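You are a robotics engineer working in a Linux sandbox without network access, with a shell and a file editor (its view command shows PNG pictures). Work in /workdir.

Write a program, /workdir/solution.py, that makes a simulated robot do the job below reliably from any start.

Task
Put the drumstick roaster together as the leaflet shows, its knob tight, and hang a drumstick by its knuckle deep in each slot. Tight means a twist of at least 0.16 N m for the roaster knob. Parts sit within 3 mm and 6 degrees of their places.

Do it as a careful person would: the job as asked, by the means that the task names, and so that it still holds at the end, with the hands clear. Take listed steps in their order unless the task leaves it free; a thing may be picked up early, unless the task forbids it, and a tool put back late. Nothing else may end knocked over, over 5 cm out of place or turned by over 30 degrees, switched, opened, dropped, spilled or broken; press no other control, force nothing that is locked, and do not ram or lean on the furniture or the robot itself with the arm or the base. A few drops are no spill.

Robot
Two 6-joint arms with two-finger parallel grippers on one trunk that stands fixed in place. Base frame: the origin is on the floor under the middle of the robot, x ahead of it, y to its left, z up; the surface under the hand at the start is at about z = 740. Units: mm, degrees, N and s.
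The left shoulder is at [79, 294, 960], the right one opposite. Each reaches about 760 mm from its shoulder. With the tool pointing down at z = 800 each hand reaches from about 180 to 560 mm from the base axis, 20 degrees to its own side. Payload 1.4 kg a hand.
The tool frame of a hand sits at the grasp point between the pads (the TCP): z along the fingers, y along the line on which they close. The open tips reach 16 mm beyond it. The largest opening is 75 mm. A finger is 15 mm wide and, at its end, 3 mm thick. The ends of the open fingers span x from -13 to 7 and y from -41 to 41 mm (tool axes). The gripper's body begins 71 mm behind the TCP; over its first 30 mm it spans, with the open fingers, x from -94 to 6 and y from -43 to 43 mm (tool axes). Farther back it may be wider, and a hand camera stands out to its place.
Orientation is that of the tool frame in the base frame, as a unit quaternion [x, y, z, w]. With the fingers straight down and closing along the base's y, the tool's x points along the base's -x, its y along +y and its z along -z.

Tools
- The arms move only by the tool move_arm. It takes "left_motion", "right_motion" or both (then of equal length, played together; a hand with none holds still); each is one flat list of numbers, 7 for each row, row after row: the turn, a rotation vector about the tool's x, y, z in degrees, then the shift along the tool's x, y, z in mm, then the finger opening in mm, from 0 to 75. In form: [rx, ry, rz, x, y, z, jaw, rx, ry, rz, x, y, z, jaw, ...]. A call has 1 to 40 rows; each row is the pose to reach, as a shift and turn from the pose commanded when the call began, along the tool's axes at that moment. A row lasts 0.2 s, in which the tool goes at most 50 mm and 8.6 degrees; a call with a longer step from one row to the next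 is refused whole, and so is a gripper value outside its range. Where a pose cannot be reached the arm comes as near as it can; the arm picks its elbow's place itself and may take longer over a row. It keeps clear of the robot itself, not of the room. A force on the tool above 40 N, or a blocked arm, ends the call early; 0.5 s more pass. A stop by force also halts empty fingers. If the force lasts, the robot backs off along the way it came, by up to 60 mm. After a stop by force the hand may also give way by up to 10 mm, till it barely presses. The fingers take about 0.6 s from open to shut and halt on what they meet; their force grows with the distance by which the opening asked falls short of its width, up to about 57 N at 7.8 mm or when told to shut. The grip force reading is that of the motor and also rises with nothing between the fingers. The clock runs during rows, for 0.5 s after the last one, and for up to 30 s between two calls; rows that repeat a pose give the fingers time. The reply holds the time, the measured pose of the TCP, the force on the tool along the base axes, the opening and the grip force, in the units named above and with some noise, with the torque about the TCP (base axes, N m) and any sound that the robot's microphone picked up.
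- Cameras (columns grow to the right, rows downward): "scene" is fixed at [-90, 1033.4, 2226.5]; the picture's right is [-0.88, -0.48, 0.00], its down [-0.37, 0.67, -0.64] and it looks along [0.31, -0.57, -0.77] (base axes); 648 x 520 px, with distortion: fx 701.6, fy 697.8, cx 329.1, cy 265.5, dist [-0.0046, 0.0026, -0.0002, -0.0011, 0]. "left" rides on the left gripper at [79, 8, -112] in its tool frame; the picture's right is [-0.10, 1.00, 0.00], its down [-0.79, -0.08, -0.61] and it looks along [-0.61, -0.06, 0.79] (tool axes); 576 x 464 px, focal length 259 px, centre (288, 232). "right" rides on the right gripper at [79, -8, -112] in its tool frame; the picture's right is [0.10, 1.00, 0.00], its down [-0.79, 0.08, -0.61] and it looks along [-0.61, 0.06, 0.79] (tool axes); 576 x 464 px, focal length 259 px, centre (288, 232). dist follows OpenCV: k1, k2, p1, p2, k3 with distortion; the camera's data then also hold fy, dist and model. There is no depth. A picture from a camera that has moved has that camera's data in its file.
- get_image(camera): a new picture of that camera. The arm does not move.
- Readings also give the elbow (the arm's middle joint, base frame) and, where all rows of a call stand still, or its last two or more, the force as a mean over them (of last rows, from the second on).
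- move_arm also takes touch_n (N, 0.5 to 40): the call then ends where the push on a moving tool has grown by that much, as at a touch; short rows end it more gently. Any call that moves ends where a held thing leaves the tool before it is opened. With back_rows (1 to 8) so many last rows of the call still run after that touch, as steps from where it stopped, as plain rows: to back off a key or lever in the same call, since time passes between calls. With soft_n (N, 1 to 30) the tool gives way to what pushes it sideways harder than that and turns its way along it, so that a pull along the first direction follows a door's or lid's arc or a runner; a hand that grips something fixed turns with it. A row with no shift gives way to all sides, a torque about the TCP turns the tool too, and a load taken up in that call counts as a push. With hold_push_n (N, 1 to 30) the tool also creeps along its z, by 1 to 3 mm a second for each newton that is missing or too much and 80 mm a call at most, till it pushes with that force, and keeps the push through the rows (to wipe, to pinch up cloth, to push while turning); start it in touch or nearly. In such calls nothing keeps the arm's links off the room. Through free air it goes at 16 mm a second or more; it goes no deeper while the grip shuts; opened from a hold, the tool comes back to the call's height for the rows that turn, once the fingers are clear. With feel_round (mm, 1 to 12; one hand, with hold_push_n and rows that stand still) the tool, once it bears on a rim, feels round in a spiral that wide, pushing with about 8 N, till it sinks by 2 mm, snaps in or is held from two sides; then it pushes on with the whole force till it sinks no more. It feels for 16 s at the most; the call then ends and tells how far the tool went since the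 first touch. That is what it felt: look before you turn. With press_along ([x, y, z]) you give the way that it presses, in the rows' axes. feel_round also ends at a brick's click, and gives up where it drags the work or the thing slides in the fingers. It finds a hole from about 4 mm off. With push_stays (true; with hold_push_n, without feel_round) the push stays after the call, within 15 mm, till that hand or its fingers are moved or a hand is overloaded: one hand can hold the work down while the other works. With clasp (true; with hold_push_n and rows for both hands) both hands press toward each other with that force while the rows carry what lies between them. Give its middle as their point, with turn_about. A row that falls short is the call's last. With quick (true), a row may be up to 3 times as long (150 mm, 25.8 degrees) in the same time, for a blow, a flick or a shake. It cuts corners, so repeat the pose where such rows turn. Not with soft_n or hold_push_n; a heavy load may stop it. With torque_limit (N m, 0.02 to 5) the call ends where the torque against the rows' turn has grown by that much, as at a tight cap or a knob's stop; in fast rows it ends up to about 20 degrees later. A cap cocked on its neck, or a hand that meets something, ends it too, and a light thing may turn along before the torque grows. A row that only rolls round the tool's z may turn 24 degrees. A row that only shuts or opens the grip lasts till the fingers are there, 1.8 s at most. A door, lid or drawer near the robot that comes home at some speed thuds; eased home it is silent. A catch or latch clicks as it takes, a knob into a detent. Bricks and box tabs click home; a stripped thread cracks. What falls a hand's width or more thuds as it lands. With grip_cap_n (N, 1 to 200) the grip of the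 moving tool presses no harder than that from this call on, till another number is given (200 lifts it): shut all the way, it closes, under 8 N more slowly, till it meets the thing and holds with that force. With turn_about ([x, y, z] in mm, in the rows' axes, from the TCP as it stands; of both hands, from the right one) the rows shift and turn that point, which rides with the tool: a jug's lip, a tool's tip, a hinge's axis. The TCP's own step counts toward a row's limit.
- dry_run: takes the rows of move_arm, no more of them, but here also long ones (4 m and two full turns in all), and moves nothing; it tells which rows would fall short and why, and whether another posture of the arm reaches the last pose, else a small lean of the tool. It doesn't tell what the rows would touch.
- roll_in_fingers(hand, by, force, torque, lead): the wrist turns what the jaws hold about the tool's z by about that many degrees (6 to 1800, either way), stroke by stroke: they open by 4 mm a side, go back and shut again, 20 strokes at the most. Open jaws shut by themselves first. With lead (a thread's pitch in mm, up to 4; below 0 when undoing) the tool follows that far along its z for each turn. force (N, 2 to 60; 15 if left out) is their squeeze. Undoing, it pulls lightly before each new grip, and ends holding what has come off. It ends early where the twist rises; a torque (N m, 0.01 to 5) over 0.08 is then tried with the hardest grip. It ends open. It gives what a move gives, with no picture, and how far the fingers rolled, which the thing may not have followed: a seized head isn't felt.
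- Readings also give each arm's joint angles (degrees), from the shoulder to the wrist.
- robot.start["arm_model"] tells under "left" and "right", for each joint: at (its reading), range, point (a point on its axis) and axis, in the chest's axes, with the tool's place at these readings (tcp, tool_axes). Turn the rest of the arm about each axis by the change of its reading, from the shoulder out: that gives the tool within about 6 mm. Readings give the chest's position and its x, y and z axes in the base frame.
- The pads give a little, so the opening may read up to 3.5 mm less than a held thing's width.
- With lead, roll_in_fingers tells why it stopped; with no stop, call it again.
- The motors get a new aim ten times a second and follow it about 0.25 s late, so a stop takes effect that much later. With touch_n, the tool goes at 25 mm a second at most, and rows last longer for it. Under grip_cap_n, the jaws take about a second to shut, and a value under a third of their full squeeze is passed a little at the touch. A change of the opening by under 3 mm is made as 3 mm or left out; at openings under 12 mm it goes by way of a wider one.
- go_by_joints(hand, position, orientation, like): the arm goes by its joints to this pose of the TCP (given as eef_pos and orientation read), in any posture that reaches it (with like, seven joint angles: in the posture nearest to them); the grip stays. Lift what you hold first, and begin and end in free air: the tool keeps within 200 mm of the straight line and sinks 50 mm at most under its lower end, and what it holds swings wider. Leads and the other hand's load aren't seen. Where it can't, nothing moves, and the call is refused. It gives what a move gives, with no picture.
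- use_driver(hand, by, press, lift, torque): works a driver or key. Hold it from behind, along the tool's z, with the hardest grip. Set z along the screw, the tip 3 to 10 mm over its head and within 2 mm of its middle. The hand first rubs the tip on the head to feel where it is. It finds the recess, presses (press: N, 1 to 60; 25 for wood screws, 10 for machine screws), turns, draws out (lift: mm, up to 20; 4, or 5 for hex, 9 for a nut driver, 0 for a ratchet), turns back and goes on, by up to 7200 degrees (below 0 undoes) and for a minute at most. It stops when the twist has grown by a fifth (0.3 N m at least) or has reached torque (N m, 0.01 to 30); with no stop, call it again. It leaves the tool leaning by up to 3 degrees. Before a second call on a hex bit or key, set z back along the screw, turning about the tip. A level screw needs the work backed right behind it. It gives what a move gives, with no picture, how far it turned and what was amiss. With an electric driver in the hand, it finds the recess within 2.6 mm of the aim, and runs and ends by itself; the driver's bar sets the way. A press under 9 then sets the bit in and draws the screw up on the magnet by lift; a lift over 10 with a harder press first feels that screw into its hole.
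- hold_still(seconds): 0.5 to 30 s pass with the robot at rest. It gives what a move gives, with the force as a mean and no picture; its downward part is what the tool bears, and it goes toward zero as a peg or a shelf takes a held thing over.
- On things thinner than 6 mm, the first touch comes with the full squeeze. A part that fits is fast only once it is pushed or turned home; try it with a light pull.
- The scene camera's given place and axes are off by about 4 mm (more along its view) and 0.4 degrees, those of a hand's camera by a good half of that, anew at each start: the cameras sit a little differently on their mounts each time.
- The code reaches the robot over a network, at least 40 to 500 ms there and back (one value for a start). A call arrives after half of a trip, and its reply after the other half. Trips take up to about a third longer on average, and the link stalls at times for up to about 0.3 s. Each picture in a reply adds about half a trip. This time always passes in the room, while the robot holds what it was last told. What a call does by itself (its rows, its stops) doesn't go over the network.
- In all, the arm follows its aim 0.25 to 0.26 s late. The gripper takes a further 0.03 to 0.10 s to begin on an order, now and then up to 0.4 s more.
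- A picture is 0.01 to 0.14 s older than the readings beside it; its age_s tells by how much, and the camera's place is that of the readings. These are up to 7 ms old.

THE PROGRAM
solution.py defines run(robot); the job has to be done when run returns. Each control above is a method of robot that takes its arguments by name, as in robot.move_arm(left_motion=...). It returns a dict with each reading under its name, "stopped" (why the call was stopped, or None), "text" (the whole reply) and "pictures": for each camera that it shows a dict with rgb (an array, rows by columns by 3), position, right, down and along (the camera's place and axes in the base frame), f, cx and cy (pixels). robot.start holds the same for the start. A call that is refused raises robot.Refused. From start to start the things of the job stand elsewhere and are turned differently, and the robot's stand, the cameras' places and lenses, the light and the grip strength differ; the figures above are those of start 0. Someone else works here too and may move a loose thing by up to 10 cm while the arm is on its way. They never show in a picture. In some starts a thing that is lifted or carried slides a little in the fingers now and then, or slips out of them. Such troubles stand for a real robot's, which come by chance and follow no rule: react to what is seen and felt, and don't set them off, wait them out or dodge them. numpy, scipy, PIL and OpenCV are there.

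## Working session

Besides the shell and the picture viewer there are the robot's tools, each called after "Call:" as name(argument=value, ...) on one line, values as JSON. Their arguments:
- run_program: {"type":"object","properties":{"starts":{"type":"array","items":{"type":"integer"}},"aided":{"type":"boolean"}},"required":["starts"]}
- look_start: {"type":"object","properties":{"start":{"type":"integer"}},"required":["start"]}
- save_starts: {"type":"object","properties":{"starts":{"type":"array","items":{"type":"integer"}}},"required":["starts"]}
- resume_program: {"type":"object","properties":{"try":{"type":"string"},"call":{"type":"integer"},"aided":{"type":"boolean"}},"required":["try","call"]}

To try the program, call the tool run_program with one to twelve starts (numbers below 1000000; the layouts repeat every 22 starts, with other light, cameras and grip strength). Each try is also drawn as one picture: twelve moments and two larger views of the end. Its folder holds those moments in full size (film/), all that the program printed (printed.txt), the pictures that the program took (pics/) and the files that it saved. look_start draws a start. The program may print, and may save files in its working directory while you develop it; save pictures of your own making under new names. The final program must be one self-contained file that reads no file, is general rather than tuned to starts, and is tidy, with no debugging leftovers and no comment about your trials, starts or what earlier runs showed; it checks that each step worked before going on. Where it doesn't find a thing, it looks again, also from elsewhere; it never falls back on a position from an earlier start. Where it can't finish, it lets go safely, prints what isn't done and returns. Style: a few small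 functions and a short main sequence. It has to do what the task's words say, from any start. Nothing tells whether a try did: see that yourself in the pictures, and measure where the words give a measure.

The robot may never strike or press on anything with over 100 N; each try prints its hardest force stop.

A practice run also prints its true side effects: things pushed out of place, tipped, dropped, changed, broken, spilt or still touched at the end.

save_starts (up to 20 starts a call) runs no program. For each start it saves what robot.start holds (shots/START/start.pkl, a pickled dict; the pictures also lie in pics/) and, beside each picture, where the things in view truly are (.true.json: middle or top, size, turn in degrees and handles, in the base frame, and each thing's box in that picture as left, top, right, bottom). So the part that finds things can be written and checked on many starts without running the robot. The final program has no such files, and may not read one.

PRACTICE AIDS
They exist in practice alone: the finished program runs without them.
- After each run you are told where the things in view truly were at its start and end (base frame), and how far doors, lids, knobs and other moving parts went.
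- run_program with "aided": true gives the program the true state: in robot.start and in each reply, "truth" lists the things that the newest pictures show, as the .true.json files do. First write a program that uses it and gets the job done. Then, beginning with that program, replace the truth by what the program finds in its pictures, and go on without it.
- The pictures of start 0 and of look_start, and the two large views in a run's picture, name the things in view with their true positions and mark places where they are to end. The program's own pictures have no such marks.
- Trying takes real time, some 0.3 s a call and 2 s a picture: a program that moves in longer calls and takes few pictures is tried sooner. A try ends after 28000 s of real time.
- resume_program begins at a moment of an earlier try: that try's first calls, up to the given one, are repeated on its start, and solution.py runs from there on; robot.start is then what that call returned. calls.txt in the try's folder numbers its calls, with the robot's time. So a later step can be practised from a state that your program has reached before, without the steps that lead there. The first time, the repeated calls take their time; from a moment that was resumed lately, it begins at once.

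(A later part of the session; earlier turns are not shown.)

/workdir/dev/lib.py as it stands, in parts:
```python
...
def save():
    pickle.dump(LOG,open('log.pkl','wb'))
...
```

View /workdir/viz/last109.png

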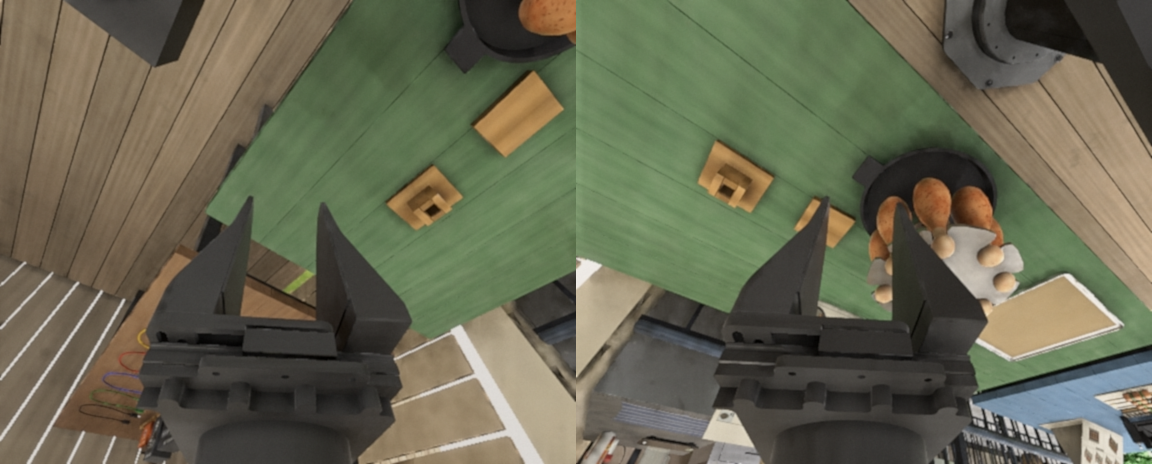

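Call:
run_program(starts=[1001,1008,1015,1022,1029,1036], aided=false)

```text
start 1001: the program ran to its end; ended at 1642 s after 764 calls; force stops 0; side effects: none; picture: runs/048_start1001/film.png
truly, at the start (base frame, mm): roaster pan middle [476.0, 12.0, 758.0], turned 10.0 degrees; roaster post middle [440.0, -421.0, 830.0], turned -172.0 degrees; smoke cup middle [406.0, -186.0, 756.0], turned -147.0 degrees; smoke cup lid middle [335.0, -307.0, 750.0], turned 14.0 degrees; spacer tube middle [406.0, -346.0, 775.0], turned 119.0 degrees; slotted wheel middle [550.0, -230.0, 761.0], turned -90.0 degrees; chicken drumstick middle [426.0, 459.0, 762.0], turned 143.0 degrees; chicken drumstick middle [491.0, 441.0, 762.0], turned -34.0 degrees; chicken drumstick middle [555.0, 423.0, 762.0], turned 139.0 degrees; chicken drumstick middle [620.0, 406.0, 762.0], turned -35.0 degrees; chicken drumstick middle [389.0, 322.0, 762.0], turned 144.0 degrees; chicken drumstick middle [453.0, 304.0, 762.0], turned -40.0 degrees; chicken drumstick middle [518.0, 286.0, 762.0], turned 147.0 degrees; chicken drumstick middle [583.0, 269.0, 762.0], turned -39.0 degrees; roaster knob middle [377.0, -459.0, 753.0], turned 29.0 degrees; post holder middle [570.0, -370.0, 759.0], turned -90.0 degrees
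truly, at the end (base frame, mm): roaster pan middle [403.0, -138.0, 758.0], turned 12.0 degrees; smoke cup middle [402.0, -137.0, 796.0], turned -97.0 degrees; smoke cup lid middle [402.0, -136.0, 816.0], turned 3.0 degrees; spacer tube middle [402.0, -137.0, 862.0], turned 141.0 degrees; slotted wheel middle [403.0, -137.0, 906.0], turned -80.0 degrees; chicken drumstick middle [440.0, -82.0, 855.0], turned -135.0 degrees; chicken drumstick middle [468.0, -124.0, 855.0], turned -106.0 degrees; chicken drumstick middle [348.0, -100.0, 855.0], turned -129.0 degrees; chicken drumstick middle [413.0, -203.0, 855.0], turned -77.0 degrees; chicken drumstick middle [458.0, -175.0, 855.0], turned -160.0 degrees; chicken drumstick middle [338.0, -150.0, 855.0], turned -105.0 degrees; chicken drumstick middle [365.0, -192.0, 855.0], turned -92.0 degrees; chicken drumstick middle [390.0, -71.0, 855.0], turned -87.0 degrees; roaster knob middle [403.0, -137.0, 929.0], turned 67.0 degrees; sheet pan middle [504.0, 364.0, 746.0], turned -105.0 degrees; post holder middle [570.0, -370.0, 759.0], turned -90.0 degrees
The roaster is put together, and a drumstick hangs in each slot.

start 1008: the program ran to its end; ended at 1758 s after 796 calls; force stops 0; side effects: none; picture: runs/048_start1008/film.png
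truly, at the start (base frame, mm): roaster pan middle [504.0, -159.0, 758.0], turned 3.0 degrees; roaster post middle [342.0, -603.0, 830.0], turned 116.0 degrees; smoke cup middle [295.0, -62.0, 756.0], turned 132.0 degrees; smoke cup lid middle [353.0, -518.0, 750.0], turned 151.0 degrees; spacer tube middle [302.0, -239.0, 775.0], turned -138.0 degrees; slotted wheel middle [502.0, -376.0, 761.0], turned -91.0 degrees; chicken drumstick middle [383.0, 323.0, 762.0], turned 136.0 degrees; chicken drumstick middle [445.0, 298.0, 762.0], turned -41.0 degrees; chicken drumstick middle [508.0, 273.0, 762.0], turned 132.0 degrees; chicken drumstick middle [570.0, 248.0, 762.0], turned -41.0 degrees; chicken drumstick middle [330.0, 191.0, 762.0], turned 137.0 degrees; chicken drumstick middle [393.0, 166.0, 762.0], turned -47.0 degrees; chicken drumstick middle [455.0, 141.0, 762.0], turned 140.0 degrees; chicken drumstick middle [517.0, 116.0, 762.0], turned -45.0 degrees; roaster knob middle [364.0, -318.0, 753.0], turned -21.0 degrees; sheet pan middle [450.0, 219.0, 746.0], turned -112.0 degrees
truly, at the end (base frame, mm): roaster pan middle [453.0, -204.0, 758.0], turned 4.0 degrees; smoke cup middle [452.0, -204.0, 796.0], turned 56.0 degrees; smoke cup lid middle [451.0, -204.0, 816.0], turned -150.0 degrees; spacer tube middle [454.0, -205.0, 862.0], turned 175.0 degrees; slotted wheel middle [453.0, -204.0, 906.0], turned -88.0 degrees; chicken drumstick middle [408.0, -253.0, 855.0], turned -115.0 degrees; chicken drumstick middle [519.0, -200.0, 855.0], turned -107.0 degrees; chicken drumstick middle [386.0, -206.0, 855.0], turned 163.0 degrees; chicken drumstick middle [454.0, -271.0, 855.0], turned -85.0 degrees; chicken drumstick middle [404.0, -158.0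, 855.0], turned -155.0 degrees; chicken drumstick middle [499.0, -157.0, 855.0], turned 172.0 degrees; chicken drumstick middle [502.0, -250.0, 855.0], turned -137.0 degrees; chicken drumstick middle [451.0, -138.0, 855.0], turned 167.0 degrees; roaster knob middle [453.0, -204.0, 929.0], turned 2.0 degrees; post holder middle [520.0, -520.0, 759.0], turned -90.0 degrees; wheel rest middle [502.0, -376.0, 746.0], turned -91.0 degrees
Starting over: the roaster post isn't where it should be
The roaster is put together, and a drumstick hangs in each slot.

start 1015: the program ran to its end; ended at 1845 s after 790 calls; force stops 0; side effects: none; picture: runs/048_start1015/film.png
truly, at the start (base frame, mm): roaster pan middle [570.0, 20.0, 758.0], turned -90.0 degrees; roaster post middle [546.0, -469.0, 753.0], turned 33.0 degrees; smoke cup middle [413.0, -71.0, 756.0], turned 108.0 degrees; smoke cup lid middle [489.0, -448.0, 750.0], turned 49.0 degrees; spacer tube middle [494.0, -199.0, 775.0], turned -164.0 degrees; slotted wheel middle [672.0, -216.0, 758.0], turned -87.0 degrees; chicken drumstick middle [405.0, 429.0, 762.0], turned 165.0 degrees; chicken drumstick middle [472.0, 438.0, 762.0], turned -12.0 degrees; chicken drumstick middle [538.0, 446.0, 762.0], turned 161.0 degrees; chicken drumstick middle [605.0, 455.0, 762.0], turned -12.0 degrees; chicken drumstick middle [423.0, 288.0, 762.0], turned 166.0 degrees; chicken drumstick middle [489.0, 297.0, 762.0], turned -18.0 degrees; chicken drumstick middle [556.0, 305.0, 762.0], turned 169.0 degrees; chicken drumstick middle [622.0, 314.0, 762.0], turned -16.0 degrees; roaster knob middle [412.0, -246.0, 753.0], turned -129.0 degrees; sheet pan middle [514.0, 371.0, 746.0],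 turned -83.0 degrees
truly, at the end (base frame, mm): roaster pan middle [433.0, -216.0, 758.0], turned -86.0 degrees; smoke cup middle [433.0, -216.0, 796.0], turned 127.0 degrees; smoke cup lid middle [433.0, -216.0, 816.0], turned 114.0 degrees; spacer tube middle [432.0, -216.0, 862.0], turned -115.0 degrees; slotted wheel middle [433.0, -217.0, 906.0], turned -89.0 degrees; chicken drumstick middle [481.0, -263.0, 855.0], turned -135.0 degrees; chicken drumstick middle [480.0, -170.0, 855.0], turned -78.0 degrees; chicken drumstick middle [366.0, -219.0, 855.0], turned -167.0 degrees; chicken drumstick middle [433.0, -283.0, 855.0], turned -97.0 degrees; chicken drumstick middle [384.0, -171.0, 855.0], turned -84.0 degrees; chicken drumstick middle [499.0, -215.0, 855.0], turned -117.0 degrees; chicken drumstick middle [386.0, -264.0, 855.0], turned -69.0 degrees; chicken drumstick middle [431.0, -150.0, 855.0], turned -135.0 degrees; roaster knob middle [433.0, -217.0, 929.0], turned -65.0 degrees; sheet pan middle [514.0, 371.0, 746.0], turned -83.0 degrees
Starting over: the roaster post isn't where it should be
The roaster is put together, and a drumstick hangs in each slot.

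start 1022: the program ran to its end; ended at 1753 s after 813 calls; force stops 0; side effects: none; picture: runs/048_start1022/film.png
truly, at the start (base frame, mm): roaster pan middle [571.0, -39.0, 758.0], turned -166.0 degrees; roaster post middle [346.0, -281.0, 830.0], turned 72.0 degrees; smoke cup middle [346.0, -112.0, 756.0], turned -58.0 degrees; smoke cup lid middle [621.0, -557.0, 750.0], turned 177.0 degrees; spacer tube middle [412.0, -269.0, 775.0], turned -163.0 degrees; slotted wheel middle [563.0, -275.0, 761.0], turned -91.0 degrees; chicken drumstick middle [390.0, 361.0, 762.0], turned 178.0 degrees; chicken drumstick middle [453.0, 383.0, 762.0], turned 1.0 degrees; chicken drumstick middle [516.0, 406.0, 762.0], turned 174.0 degrees; chicken drumstick middle [579.0, 428.0, 762.0], turned 0.0 degrees; chicken drumstick middle [438.0, 227.0, 762.0], turned 179.0 degrees; chicken drumstick middle [501.0, 249.0, 762.0], turned -6.0 degrees; chicken drumstick middle [564.0, 272.0, 762.0], turned -178.0 degrees; chicken drumstick middle [627.0, 294.0, 762.0], turned -4.0 degrees; roaster knob middle [427.0, -460.0, 753.0], turned 32.0 degrees; post holder middle [570.0, -420.0, 759.0], turned -90.0 degrees
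truly, at the end (base frame, mm): roaster pan middle [411.0, -164.0, 758.0], turned -171.0 degrees; smoke cup middle [410.0, -165.0, 796.0], turned 0.0 degrees; smoke cup lid middle [410.0, -164.0, 816.0], turned -129.0 degrees; spacer tube middle [410.0, -166.0, 862.0], turned -113.0 degrees; slotted wheel middle [411.0, -165.0, 906.0], turned -84.0 degrees; chicken drumstick middle [359.0, -124.0, 855.0], turned -54.0 degrees; chicken drumstick middle [345.0, -173.0, 855.0], turned -121.0 degrees; chicken drumstick middle [464.0, -206.0, 855.0], turned 173.0 degrees; chicken drumstick middle [403.0, -99.0, 855.0], turned -111.0 degrees; chicken drumstick middle [369.0, -216.0, 855.0], turned -72.0 degrees; chicken drumstick middle [477.0, -157.0, 855.0], turned 160.0 degrees; chicken drumstick middle [453.0, -114.0, 855.0], turned -103.0 degrees; chicken drumstick middle [419.0, -232.0, 855.0], turned -141.0 degrees; roaster knob middle [411.0, -165.0, 929.0], turned 54.0 degrees; sheet pan middle [508.0, 327.0, 746.0], turned -70.0 degrees; post holder middle [570.0, -420.0, 759.0], turned -90.0 degrees
Starting over: the smoke cup lid isn't where it should be
The roaster is put together, and a drumstick hangs in each slot.

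start 1029: the program ran to its end; ended at 2202 s after 994 calls; force stops 0; side effects: none; picture: runs/048_start1029/film.png
truly, at the start (base frame, mm): roaster pan middle [458.0, 16.0, 758.0], turned -84.0 degrees; roaster post middle [557.0, -434.0, 830.0], turned -118.0 degrees; smoke cup middle [365.0, -171.0, 756.0], turned 92.0 degrees; smoke cup lid middle [338.0, -314.0, 750.0], turned -47.0 degrees; spacer tube middle [257.0, -297.0, 775.0], turned -88.0 degrees; slotted wheel middle [500.0, -230.0, 761.0], turned -90.0 degrees; chicken drumstick middle [347.0, 406.0, 762.0], turned 159.0 degrees; chicken drumstick middle [414.0, 408.0, 762.0], turned -18.0 degrees; chicken drumstick middle [481.0, 409.0, 762.0], turned 155.0 degrees; chicken drumstick middle [548.0, 410.0, 762.0], turned -18.0 degrees; chicken drumstick middle [350.0, 264.0, 762.0], turned 160.0 degrees; chicken drumstick middle [417.0, 266.0, 762.0], turned -24.0 degrees; chicken drumstick middle [484.0, 267.0, 762.0], turned 163.0 degrees; chicken drumstick middle [551.0, 268.0, 762.0], turned -22.0 degrees; roaster knob middle [331.0, -435.0, 753.0], turned -86.0 degrees; post holder middle [490.0, -403.0, 759.0], turned -59.0 degrees
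truly, at the end (base frame, mm): roaster pan middle [388.0, -90.0, 758.0], turned -81.0 degrees; smoke cup middle [390.0, -90.0, 796.0], turned 166.0 degrees; smoke cup lid middle [389.0, -91.0, 816.0], turned 46.0 degrees; spacer tube middle [389.0, -90.0, 862.0], turned -125.0 degrees; slotted wheel middle [389.0, -90.0, 906.0], turned -79.0 degrees; chicken drumstick middle [323.0, -103.0, 855.0], turned -128.0 degrees; chicken drumstick middle [454.0, -77.0, 855.0], turned -117.0 degrees; chicken drumstick middle [426.0, -36.0, 855.0], turned -107.0 degrees; chicken drumstick middle [444.0, -127.0, 855.0], turned 24.0 degrees; chicken drumstick middle [333.0, -54.0, 855.0], turned -168.0 degrees; chicken drumstick middle [350.0, -145.0, 855.0], turned -75.0 degrees; chicken drumstick middle [508.0, 216.0, 762.0], turned 171.0 degrees; chicken drumstick middle [554.0, 276.0, 762.0], turned -21.0 degrees; roaster knob middle [389.0, -90.0, 929.0], turned -5.0 degrees; post holder middle [490.0, -403.0, 759.0], turned -59.0 degrees; sheet pan middle [449.0, 337.0, 746.0], turned -89.0 degrees
Starting over: the left arm was stopped: stopped in row 8 (left hand): the held thing left the tool; the commanded pose is now the measured one
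Starting over: the left arm was stopped: stopped in row 22 (left hand): the held thing left the tool; the commanded pose is now the measured one
Starting over: no grip will do for the drumstick
Starting over: no grip will do for the drumstick
Starting over: no grip will do for the drumstick
Starting over: no grip will do for the drumstick
Starting over: no grip will do for the drumstick
Starting over: no grip will do for the drumstick
Starting over: no grip will do for the drumstick
Starting over: no grip will do for the drumstick
Not done: hang a drumstick, hang a drumstick

start 1036: the program ran to its end; ended at 1725 s after 742 calls; force stops 0; side effects: none; picture: runs/048_start1036/film.png
truly, at the start (base frame, mm): roaster pan middle [561.0, -83.0, 758.0], turned 22.0 degrees; roaster post middle [465.0, -548.0, 830.0], turned -55.0 degrees; smoke cup middle [380.0, -546.0, 756.0], turned -132.0 degrees; smoke cup lid middle [405.0, -421.0, 750.0], turned 158.0 degrees; spacer tube middle [716.0, -560.0, 775.0], turned 4.0 degrees; slotted wheel middle [550.0, -330.0, 761.0], turned -90.0 degrees; chicken drumstick middle [436.0, 385.0, 762.0], turned 133.0 degrees; chicken drumstick middle [496.0, 357.0, 762.0], turned -44.0 degrees; chicken drumstick middle [557.0, 328.0, 762.0], turned 129.0 degrees; chicken drumstick middle [617.0, 299.0, 762.0], turned -45.0 degrees; chicken drumstick middle [375.0, 257.0, 762.0], turned 134.0 degrees; chicken drumstick middle [435.0, 228.0, 762.0], turned -51.0 degrees; chicken drumstick middle [496.0, 200.0, 762.0], turned 137.0 degrees; chicken drumstick middle [556.0, 171.0, 762.0], turned -49.0 degrees; roaster knob middle [354.0, -276.0, 753.0], turned 48.0 degrees; sheet pan middle [496.0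, 278.0, 746.0], turned -115.0 degrees
truly, at the end (base frame, mm): roaster pan middle [443.0, -179.0, 758.0], turned 16.0 degrees; smoke cup lid middle [442.0, -180.0, 816.0], turned 154.0 degrees; spacer tube middle [444.0, -180.0, 862.0], turned 18.0 degrees; slotted wheel middle [443.0, -179.0, 906.0], turned -72.0 degrees; chicken drumstick middle [412.0, -237.0, 855.0], turned -101.0 degrees; chicken drumstick middle [507.0, -159.0, 855.0], turned -97.0 degrees; chicken drumstick middle [379.0, -197.0, 855.0], turned -133.0 degrees; chicken drumstick middle [423.0, -115.0, 855.0], turned -67.0 degrees; chicken drumstick middle [464.0, -241.0, 855.0], turned -127.0 degrees; chicken drumstick middle [502.0, -209.0, 855.0], turned -140.0 degrees; chicken drumstick middle [475.0, -120.0, 855.0], turned -111.0 degrees; chicken drumstick middle [384.0, -148.0, 855.0], turned -94.0 degrees; roaster knob middle [443.0, -179.0, 929.0], turned 91.0 degrees; post holder middle [570.0, -470.0, 759.0], turned -90.0 degrees; wheel rest middle [550.0, -330.0, 746.0], turned -90.0 degrees; sheet pan middle [496.0, 278.0, 746.0], turned -115.0 degrees
The roaster is put together, and a drumstick hangs in each slot.
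```

```bash
cd /workdir/runs/048_start1029; ls; grep -n "left the tool" calls.txt | cut -c1-150; tail -3 calls.txt | cut -c1-150; ls pics | wc -l; ls pics | sort -n | tail -34 | grep png | tr '\n' ' '; cat /workdir/src/h_cell.py
```

```text
calls.txt
film
film.png
pics
printed.txt
solution.py
992 2199.6 s move_arm
993 2201.2 s hold_still
994 2202.3 s move_arm
602
1016_right.png 1023_left.png 1025_left.png 1027_left.png 1029_left.png 1031_left.png 1033_left.png 1035_left.png 1038_right.png 1040_right.png 1042_right.png 1044_right.png 1046_right.png 1048_right.png 1051_right.png 1053_right.png 1055_right.png # ---------------------------------------------------------------- the work place

def gaps_to(bodies, centres, radii, most=40, table=True):
    """The least gap between the balls and the bodies or the table, for each set of centres."""
    gaps = np.minimum(centres[..., 2] - TABLE * table - radii, most)
    radii = np.broadcast_to(radii, gaps.shape)
    for body in bodies:
        near = ((centres - body.middle) ** 2).sum(-1) < (body.shape.reach + most + radii) ** 2
        if near.any():
            gaps[near] = np.minimum(gaps[near], body.distance(centres[near]) - radii[near])
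    return gaps.min(-1)


def shortened(way, clear):
    """The corners of a way after its first, without those that can be cut."""
    if len(way) < 2:
        return way[:0]
    skip = next(k for k in range(len(way) - 1, 0, -1) if k == 1 or clear(way[0], way[k]))
    return np.vstack([way[skip], shortened(way[skip:], clear)])


class Cell:
    """The two arms and what is known of the things around them."""

    def __init__(self, robot):
        self.arms = self.left, self.right = Arm(robot, "left"), Arm(robot, "right")
        self.things, self.built, self.tight = [], [], False
        self.scan, self.surveys = None, 0

    def other(self, arm):
        return self.left if arm is self.right else self.right

    def all(self, shape):
        return [thing for thing in self.things if thing.shape is shape]

    def missing(self, shape):
        return max((SLOTS if shape is DRUMSTICK else 1) - len(self.all(shape)), 0)

    def the(self, shape):
        if not self.all(shape):
            raise Trouble(f"the {shape.name} is nowhere to be seen")
        return self.all(shape)[0]

    def scenery(self, *but):
        return [thing for thing in self.things if thing not in but]

    def room(self, arm, angles, opening=None, but=()):
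        """How far the arm stays from the things, for each set of joint angles."""
        return np.concatenate([gaps_to(self.scenery(*but) + [TRUNK], *arm.balls(some, opening))
                               for some in np.array_split(angles, len(angles) // 1500 + 1)])

    def apart(self, arm, angles, others=()):
        """How far the arm stays from the other one, as that stands and at these joint angles of its own."""
        other = self.other(arm)
        centres, radii = arm.balls(angles, coarse=True)
        balls, widths = other.balls(np.array([other.angles, *others]), coarse=True)
        gaps = [(norm(centres[:, :, None] - b, axis=-1) - radii[:, None] - widths).min((1, 2)) for b in balls]
        return np.min(gaps, axis=0) - 15

    def clearance(self, arm, angles):
        """How far the arm, with what it carries, stays from the things and the other arm."""
        gaps, other = [self.room(arm, angles, but=[arm.held]), self.apart(arm, angles)], self.other(arm)
        if arm.held:
            skin = apply(arm.chain.forward(angles)[0] @ arm.hold, arm.held.shape.skin)
            gaps.append(gaps_to(self.scenery(arm.held) + [TRUNK, other.hand], skin, 0))
        return np.min(gaps, axis=0)

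    def route(self, arm, goal, margin=18):
        """Joint angles to go by, so as to reach the goal clear of everything."""
        ends = np.array([arm.angles, goal])
        end_tools, end_gaps = arm.chain.forward(ends)[0], self.clearance(arm, ends)

        def clear(first, second):
            angles = np.linspace(first, second, int(abs(second - first).max() / 1.5) + 2)
            gone = norm(arm.chain.forward(angles)[0][:, None, :3, 3] - end_tools[:, :3, 3], axis=-1)
            return np.all(self.clearance(arm, angles) >= np.minimum(margin, (end_gaps - 1 + 0.15 * gone).min(1)))

        if clear(*ends):
            return ends[1:]
        for count, stray in ((300, 0), (800, 4), (1600, 10)):
            shares = DICE.choice([0, 1, 0.25, 0.5, 0.75], count, p=[0.3, 0.3, 0.1, 0.2, 0.1])[:, None]
            tools = arm.chain.forward(ends[0] + shares * (ends[1] - ends[0]))[0]
            shifts = DICE.normal(size=(count, 3)) * (60, 60, 50) + (-25, 0, 70)
            nodes = arm.chain.solve(moved(tools, shifts * DICE.uniform(0.3, 1.8 + stray / 10, (count, 1))))
            nodes += stray * DICE.normal(size=(count, 6)) * DICE.uniform(size=(count, 1))
            nodes = nodes[joint_room(nodes - arm.chain.errors[:6]) > 3]
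            nodes = np.vstack([ends, nodes[self.clearance(arm, nodes) > margin + 3]])
            costs, checked = cdist(*[nodes * (1.5, 1.5, 1.5, 0.7, 0.5, 0.4)] * 2) ** 2 + 50, set()
            for _ in range(count // 8):
                before, order = dijkstra(costs, indices=0, return_predecessors=True)[1], [1]
                while before[order[0]] >= 0:
                    order.insert(0, before[order[0]])
                if order[0] != 0:
                    break
                for a, b in zip(order, order[1:]):
                    if (a, b) not in checked and not clear(nodes[a], nodes[b]):
                        costs[a, b] = costs[b, a] = 0
                        break
                    checked.add((a, b))
                else:
                    return shortened(nodes[order], clear)
        raise Trouble(f"there is no clear way for the {arm.side} arm")

    def go(self, arm, tool, pace=30):
        """Bring the tool to a pose; the other arm makes way if need be."""
        goal, other = arm.solve(tool), self.other(arm)
        if not other.held and self.apart(arm, np.linspace(arm.angles, goal, 10)[1:]).min() < 15:
            other.follow(self.route(other, other.solve(parked(other))))
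        arm.follow(self.route(arm, goal), pace)


def station(arm, swing, radius, height, pitch, yaw=0, roll=0):
    """A pose of the tool about the arm's shoulder; angles count outward."""
    swing, yaw, roll = arm.outward * np.array([swing, yaw, roll])
    place = arm.chain.base * (1, 1, 0) + radius * level(swing) + (TABLE + height) * UP
    return pose(place, aim(pitch, swing + yaw, roll))


def parked(arm):
    return station(arm, 40, 300, 260, 20)
```

View /workdir/runs/048_start1029/film.png

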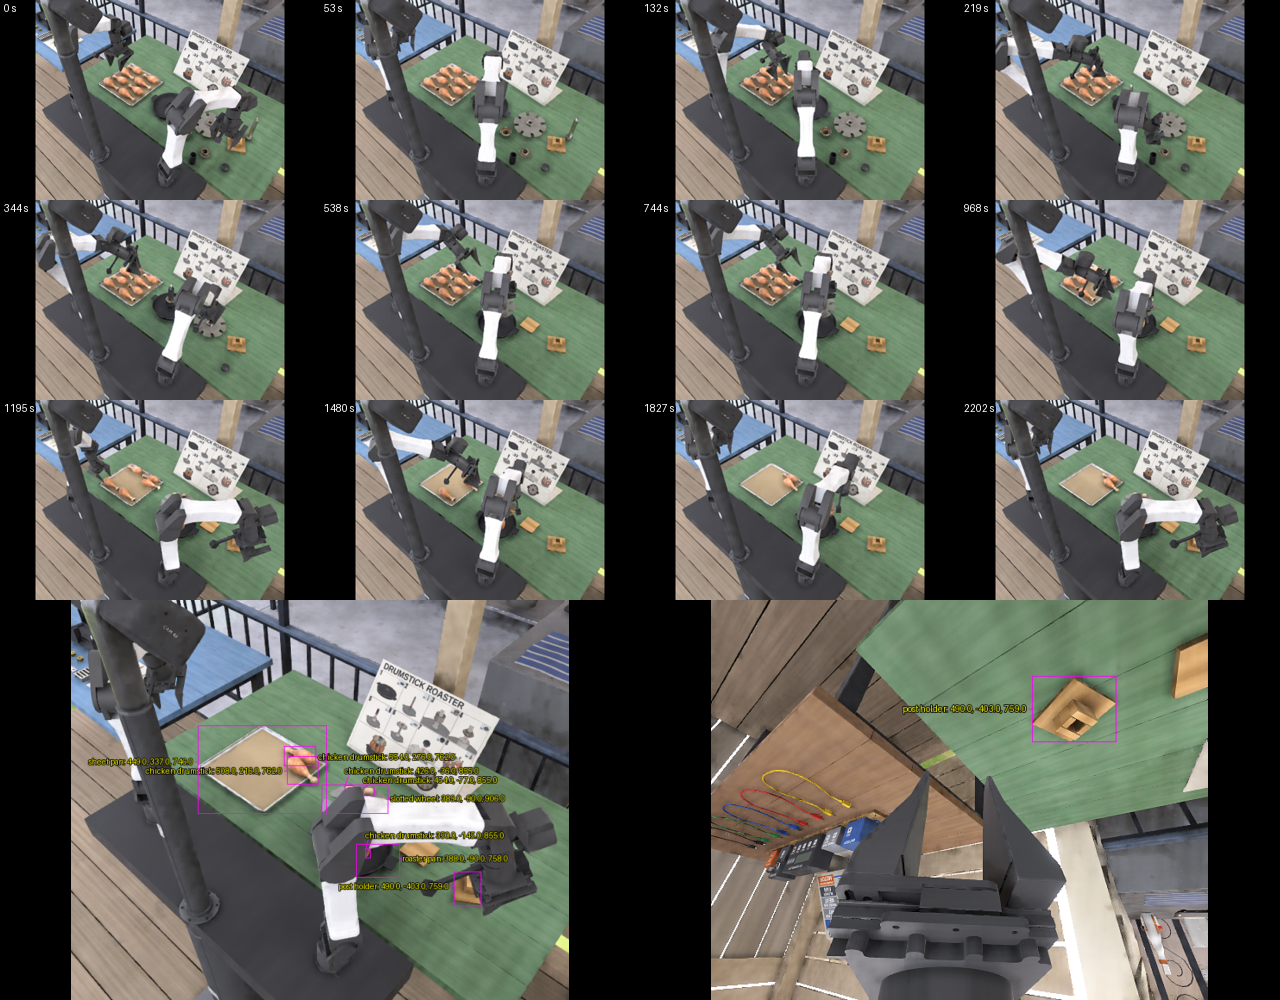

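```bash
cd /workdir; python - <<'EOF'
from PIL import Image
W=Image.new('RGB',(576*2,464*2))
for k,f in enumerate((1023,1025,1027,1029)): W.paste(Image.open(f'/workdir/runs/048_start1029/pics/{f}_left.png'),(576*(k%2),464*(k//2)))
W.save('/workdir/viz/a.png')
EOF
cat runs/048_start1029/pics/1025_left.json | head -c 900; echo; cat dev/tail.py | head -80; cat src/c_parts.py
```

```text
{"position": [307.0, 319.2, 1046.2], "right": [-0.4668, 0.8649, 0.1848], "down": [0.4454, 0.0493, 0.894], "along": [0.764, 0.4997, -0.4082], "f": 259.4, "cx": 288.0, "cy": 232.0, "age_s": 0.04}

# ======== dev tail
import pickle as _pk, sys as _sys, time as _time, os as _os, io as _io, traceback as _tb
np.set_printoptions(precision=2,suppress=True,linewidth=190)
_G=globals()
class _P(_pk.Pickler):
    def persistent_id(s,o):
        if isinstance(o,_Rec): return ('robot',)
        if isinstance(o,(Shape,Body)):
            for k,v in _G.items():
                if v is o and k.isupper(): return ('g',k)
        if isinstance(o,type) and _G.get(o.__name__) is o and o.__module__==Arm.__module__: return ('g',o.__name__)
    def reducer_override(s,o):
        t=type(o)
        if t.__module__==Arm.__module__ and _G.get(t.__name__) is t:
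            d=dict(o.__dict__)
            if t is View: d.pop('logs',0); d.pop('field',0)
            if t is Shape: d['templates']={}
            if t is Scan: d['maps']={}
            if t is Outline or t is Prism or t is Turned: pass
            return (object.__new__,(t,),d)
        return NotImplemented
def _dump(o,f):
    with open(f,'wb') as h: _P(h).dump(o)
def _load(f,robot=None):
    class U(_pk.Unpickler):
        def persistent_load(s,i): return robot if i[0]=='robot' else _G[i[1]]
    return U(open(f,'rb')).load()
class _Rec:
    def __init__(s,robot):
        s.r=robot; s.start=robot.start; s.Refused=robot.Refused; s.n=0; s.last=robot.start; s.t=robot.start.get('time',0); s.truth=robot.start.get('truth'); s.f=open('rec.pkl','wb'); _pk.dump(('start',{},dict(robot.start)),s.f)
    def __getattr__(s,name):
        def call(**k):
            r=getattr(s.r,name)(**k); s.n+=1; s.last=r; s.t=r.get('time',s.t); s.truth=r.get('truth') or s.truth
            _pk.dump((name,k,dict(r)),s.f); s.f.flush()
            if 'sound' in r['text'] or 'heard' in r['text']: log('SOUND',[l for l in r['text'].split('\n') if 'sound' in l or 'heard' in l])
            return r
        return call
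_LOG=None; _R=None
def log(*a):
    global _LOG
    if _LOG is None: _LOG=open('log.txt','w')
    print(f'[{_R.n} {_R.t:.0f}s {_time.process_time():.0f}c]' if _R else '',*[round(float(x),2) if isinstance(x,(float,np.floating)) else x for x in a],file=_LOG,flush=True)
def checkpoint(cell,tag):
    import resource; _dump((cell,tag,_R.n),f'cp_{_R.n}.pkl'); log('CHECKPOINT',tag,'MB',resource.getrusage(0).ru_maxrss//1000,'call',_R.n)
def _begin(robot,cp=None):
    global _R
    _R=_Rec(robot)
    if cp:
        cell,tag,_R.n=_load(cp,_R)
        for a in cell.arms:
            if 'load' not in a.__dict__: a.load=0; a.droop=DROOP
        return cell
    return Cell(_R)
def draw(view,bodies,around=None,size=None,out=420,scenery=(),fitted=True,plain=False):
    keep=view.pose
    if fitted and getattr(view,"fitted",None) is not None: view.pose=view.fitted
    b=bodies[0]; c=view.project(b.middle if around is None else np.array(around,float)); r=size or b.shape.reach*1.1
    r=r*view.focal/max(20,((b.middle if around is None else around)-view.eye)@view.pose[:3,2]); k=out/(2*r)
    M=np.array([[-k,0,out/2+k*c[0]],[0,-k,out/2+k*c[1]]])
    im=cv2.warpAffine(view.rgb[:,:,::-1].copy(),M,(out,out),flags=cv2.INTER_CUBIC); im=(255*(im/255.)**0.6).astype(np.uint8)
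    for b in ([] if plain else bodies):
        t=Trace(view,b,[*scenery,*bodies],3)
        for p,s in zip(t.pixels,t.support()):
            q=M@np.r_[p,1]; cv2.circle(im,(int(q[0]*16),int(q[1]*16)),16,(0,255,255) if s>0.35 else (255,0,255),-1,cv2.LINE_AA,4)
    view.pose=keep
    return im
def snap(tag,views,bodies,cell,around=None,size=None,but=()):
    if _R is None: return
    _os.makedirs('snap',exist_ok=True); name=f'snap/{_R.n:04d}_{tag}'
    cv2.imwrite(name+'.jpg',np.hstack([draw(v,bodies,around,size or max(50,bodies[0].shape.reach*1.2),360,cell.scenery(*bodies,*but)) for v in views]))
    _dump((views,bodies,cell.scenery(*bodies,*but)),name+'.pkl')
def tell(*bodies):
    if _R is None or not _R.truth: return
    out=[]
    for b in bodies:
        c=[t for t in _R.truth if t['name'].endswith(b.shape.name) or (b.shape is TRAY and t['name']=='sheet pan')]
        if c:
            t=min(c,key=lambda t:norm(b.middle-t['centre'])); out.append(f"{b.shape.name[-5:]} {t['centre']} err {b.middle-t['centre']} tilt {t['tilt']}/{tilt(b.pose):.1f} yaw {t['yaw']:.0f}/{heading(b.pose[:,0]):.0f}")
    log('      true:',' | '.join(out))
# ---------------------------------------------------------------- the things of the job

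SLOTS = 8


def wheel_outline():
    half = [(59.7, 7.5), (81.3, 7.5), (86.2, 11.8), (84.1, 22.5)]
    slot = [(x, -y) for x, y in half[::-1]] + half + [87 * level(22.5)[:2]]
    return np.vstack([np.array(slot) @ turn(UP * 45 * k)[:2, :2].T for k in range(8)])


PAN = Shape("roaster pan", 130, 36,
            Turned([(-9, 0), (98, 0), (105, 20), (100, 20), (93, 4), (-9, 4)]),
            Prism(square(24, 42, 116), 14, 19), Prism(square(24, 42, -116), 14, 19), Frame(27.2, 19.2, 4, 35))
POST = Shape("roaster post", 17, 181, Prism(square(14.85), 0, 164.2),
             Turned([(-9, 28.2), (17, 28.2), (17, 32), (-9, 32)]),
             Turned([(-9, 160), (3.4, 160), (3.4, 181), (-9, 181)]), mass=0.27)
CUP = Shape("smoke cup", 28, 32, Turned(
    [(11.5, 0), (28, 0), (28, 32), (24.9, 32), (24.9, 19), (14.9, 19), (14.9, 23.5), (11.5, 23.5)]), mass=0.12)
LID = Shape("smoke cup lid", 29, 21, Turned(
    [(11.5, 0), (24.6, 0), (24.6, 6.5), (29, 6.5), (29, 9), (17, 9), (17, 21), (11.5, 21)]), mass=0.06)
TUBE = Shape("spacer tube", 15.5, 70, Turned([(11.55, 0), (15.45, 0), (15.45, 70), (11.55, 70)]), mass=0.1)
WHEEL = Shape("slotted wheel", 87, 18, Prism(wheel_outline(), 0, 4), Frame(31.7, 16.3, 4, 18), mass=0.45)
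KNOB = Shape("roaster knob", 19, 26, Turned(
    [(-9, 0), (12.7, 0), (12.7, 8.2), (18.6, 8.2), (18.7, 20), (14.5, 23.2), (9, 25.3), (4, 26), (-9, 26)]), mass=0.02)
DRUMSTICK = Shape("drumstick", 22.5, 122, Turned(
    [(-9, 0), (4, 0.3), (12, 3), (17.2, 9), (21, 18), (22.3, 28), (22.3, 38), (19.3, 52), (14, 66), (8.9, 78),
     (6.7, 86), (6, 100), (6.9, 102.2), (9.8, 105), (11.6, 108.4), (11.9, 112), (10.8, 115.8), (8.5, 118.8),
     (5, 121), (-9, 122)]), mass=0.1)
HOLDER = Shape("post holder", 64, 38, Prism(square(90), 0, 8), Frame(42.7, 19.5, 8, 38))
REST = Shape("wheel rest", 57, 12, Turned([(-9, 0), (55, 0), (55, 11), (-9, 11)]))
TRAY = Shape("tray", 209, 12, Frame(300, 290, 0, 12, 290 / 300))
LEAFLET = Shape("leaflet", 225, 260, Hull(
    [(x, y, z) for y in (-200, 200) for x, z in ((-98, 0), (58, 260), (100, 0))], [(0, 1), (3, 4), (0, 3), (1, 4)]))
TRUNK = Body(Shape("trunk", 600, 900, block((-200, -500, 0), (150, 500, 170)), block((-200, -130, 0), (120, 130, 900))),
             pose(TABLE * UP))

# Cuts through a finger from its tip back: z, its thickness, and the x of its edge away from the camera.
FINGER = np.array([(14.1, 2.2, -6.8), (-0.4, 5.3, -17.9), (-15.9, 8.6, -28.5),
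                   (-34, 16.9, -39.2), (-51.4, 23.7, -52), (-66, 24, -85)])


def finger_corners(side, opening, cuts=FINGER):
    """For each cut: the finger's corners on its pad, then those on its back."""
    return np.array([[(x, side * (opening / 2 + y), z) for y in (0, thick) for x in (6.45, far)]
                     for z, thick, far in cuts])


def gripper(opening):
    fingers = [finger_corners(side, opening) for side in (1, -1)]
    return Shape("gripper", 130, 16, *[Hull(f[:3].reshape(-1, 3), [(2, 10), (1, 5), (5, 9)]) for f in fingers],
                 *[Hull(f[2:5].reshape(-1, 3), [(2, 6), (6, 10), (1, 5)]) for f in fingers],
                 *[Hull(f[4:].reshape(-1, 3)) for f in fingers],
                 block((-94, -50, -101), (9, 50, -60)), block((-80, -45, -200), (0, 45, -101)), bottom=-200)


def hand_balls(opening):
    """Rows of centre and radius that outline the hand with its camera, in the tool's frame."""
    heights = np.r_[15.5, 10:-70:-9]
    cuts = np.c_[heights, *[np.interp(-heights, -FINGER[:, 0], FINGER[:, k]) for k in (1, 2)]]
    corners = np.array([finger_corners(side, opening, cuts) for side in (1, -1)]).reshape(-1, 2, 3)
    fingers = np.linspace(corners[:, 0], corners[:, 1], 4).reshape(-1, 3)
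    rail = np.array(list(itertools.product(np.linspace(-86, -2, 6), np.linspace(-40, 40, 5), (-75, -93), [8])))
    rest = [(-44, 0, -125, 36), (-44, 0, -165, 36), (85, 0, -120, 23),
            (15, 0, -135, 14), (35, 0, -130, 14), (55, 0, -125, 14)]
    return np.vstack([np.c_[fingers, np.zeros(len(fingers))], rail, rest])


COARSE_HAND = np.array([(-5, 0, -12, 52), (-42, 0, -75, 75), (-44, 0, -150, 45), (75, 0, -120, 35), (20, 0, -130, 20)])
```

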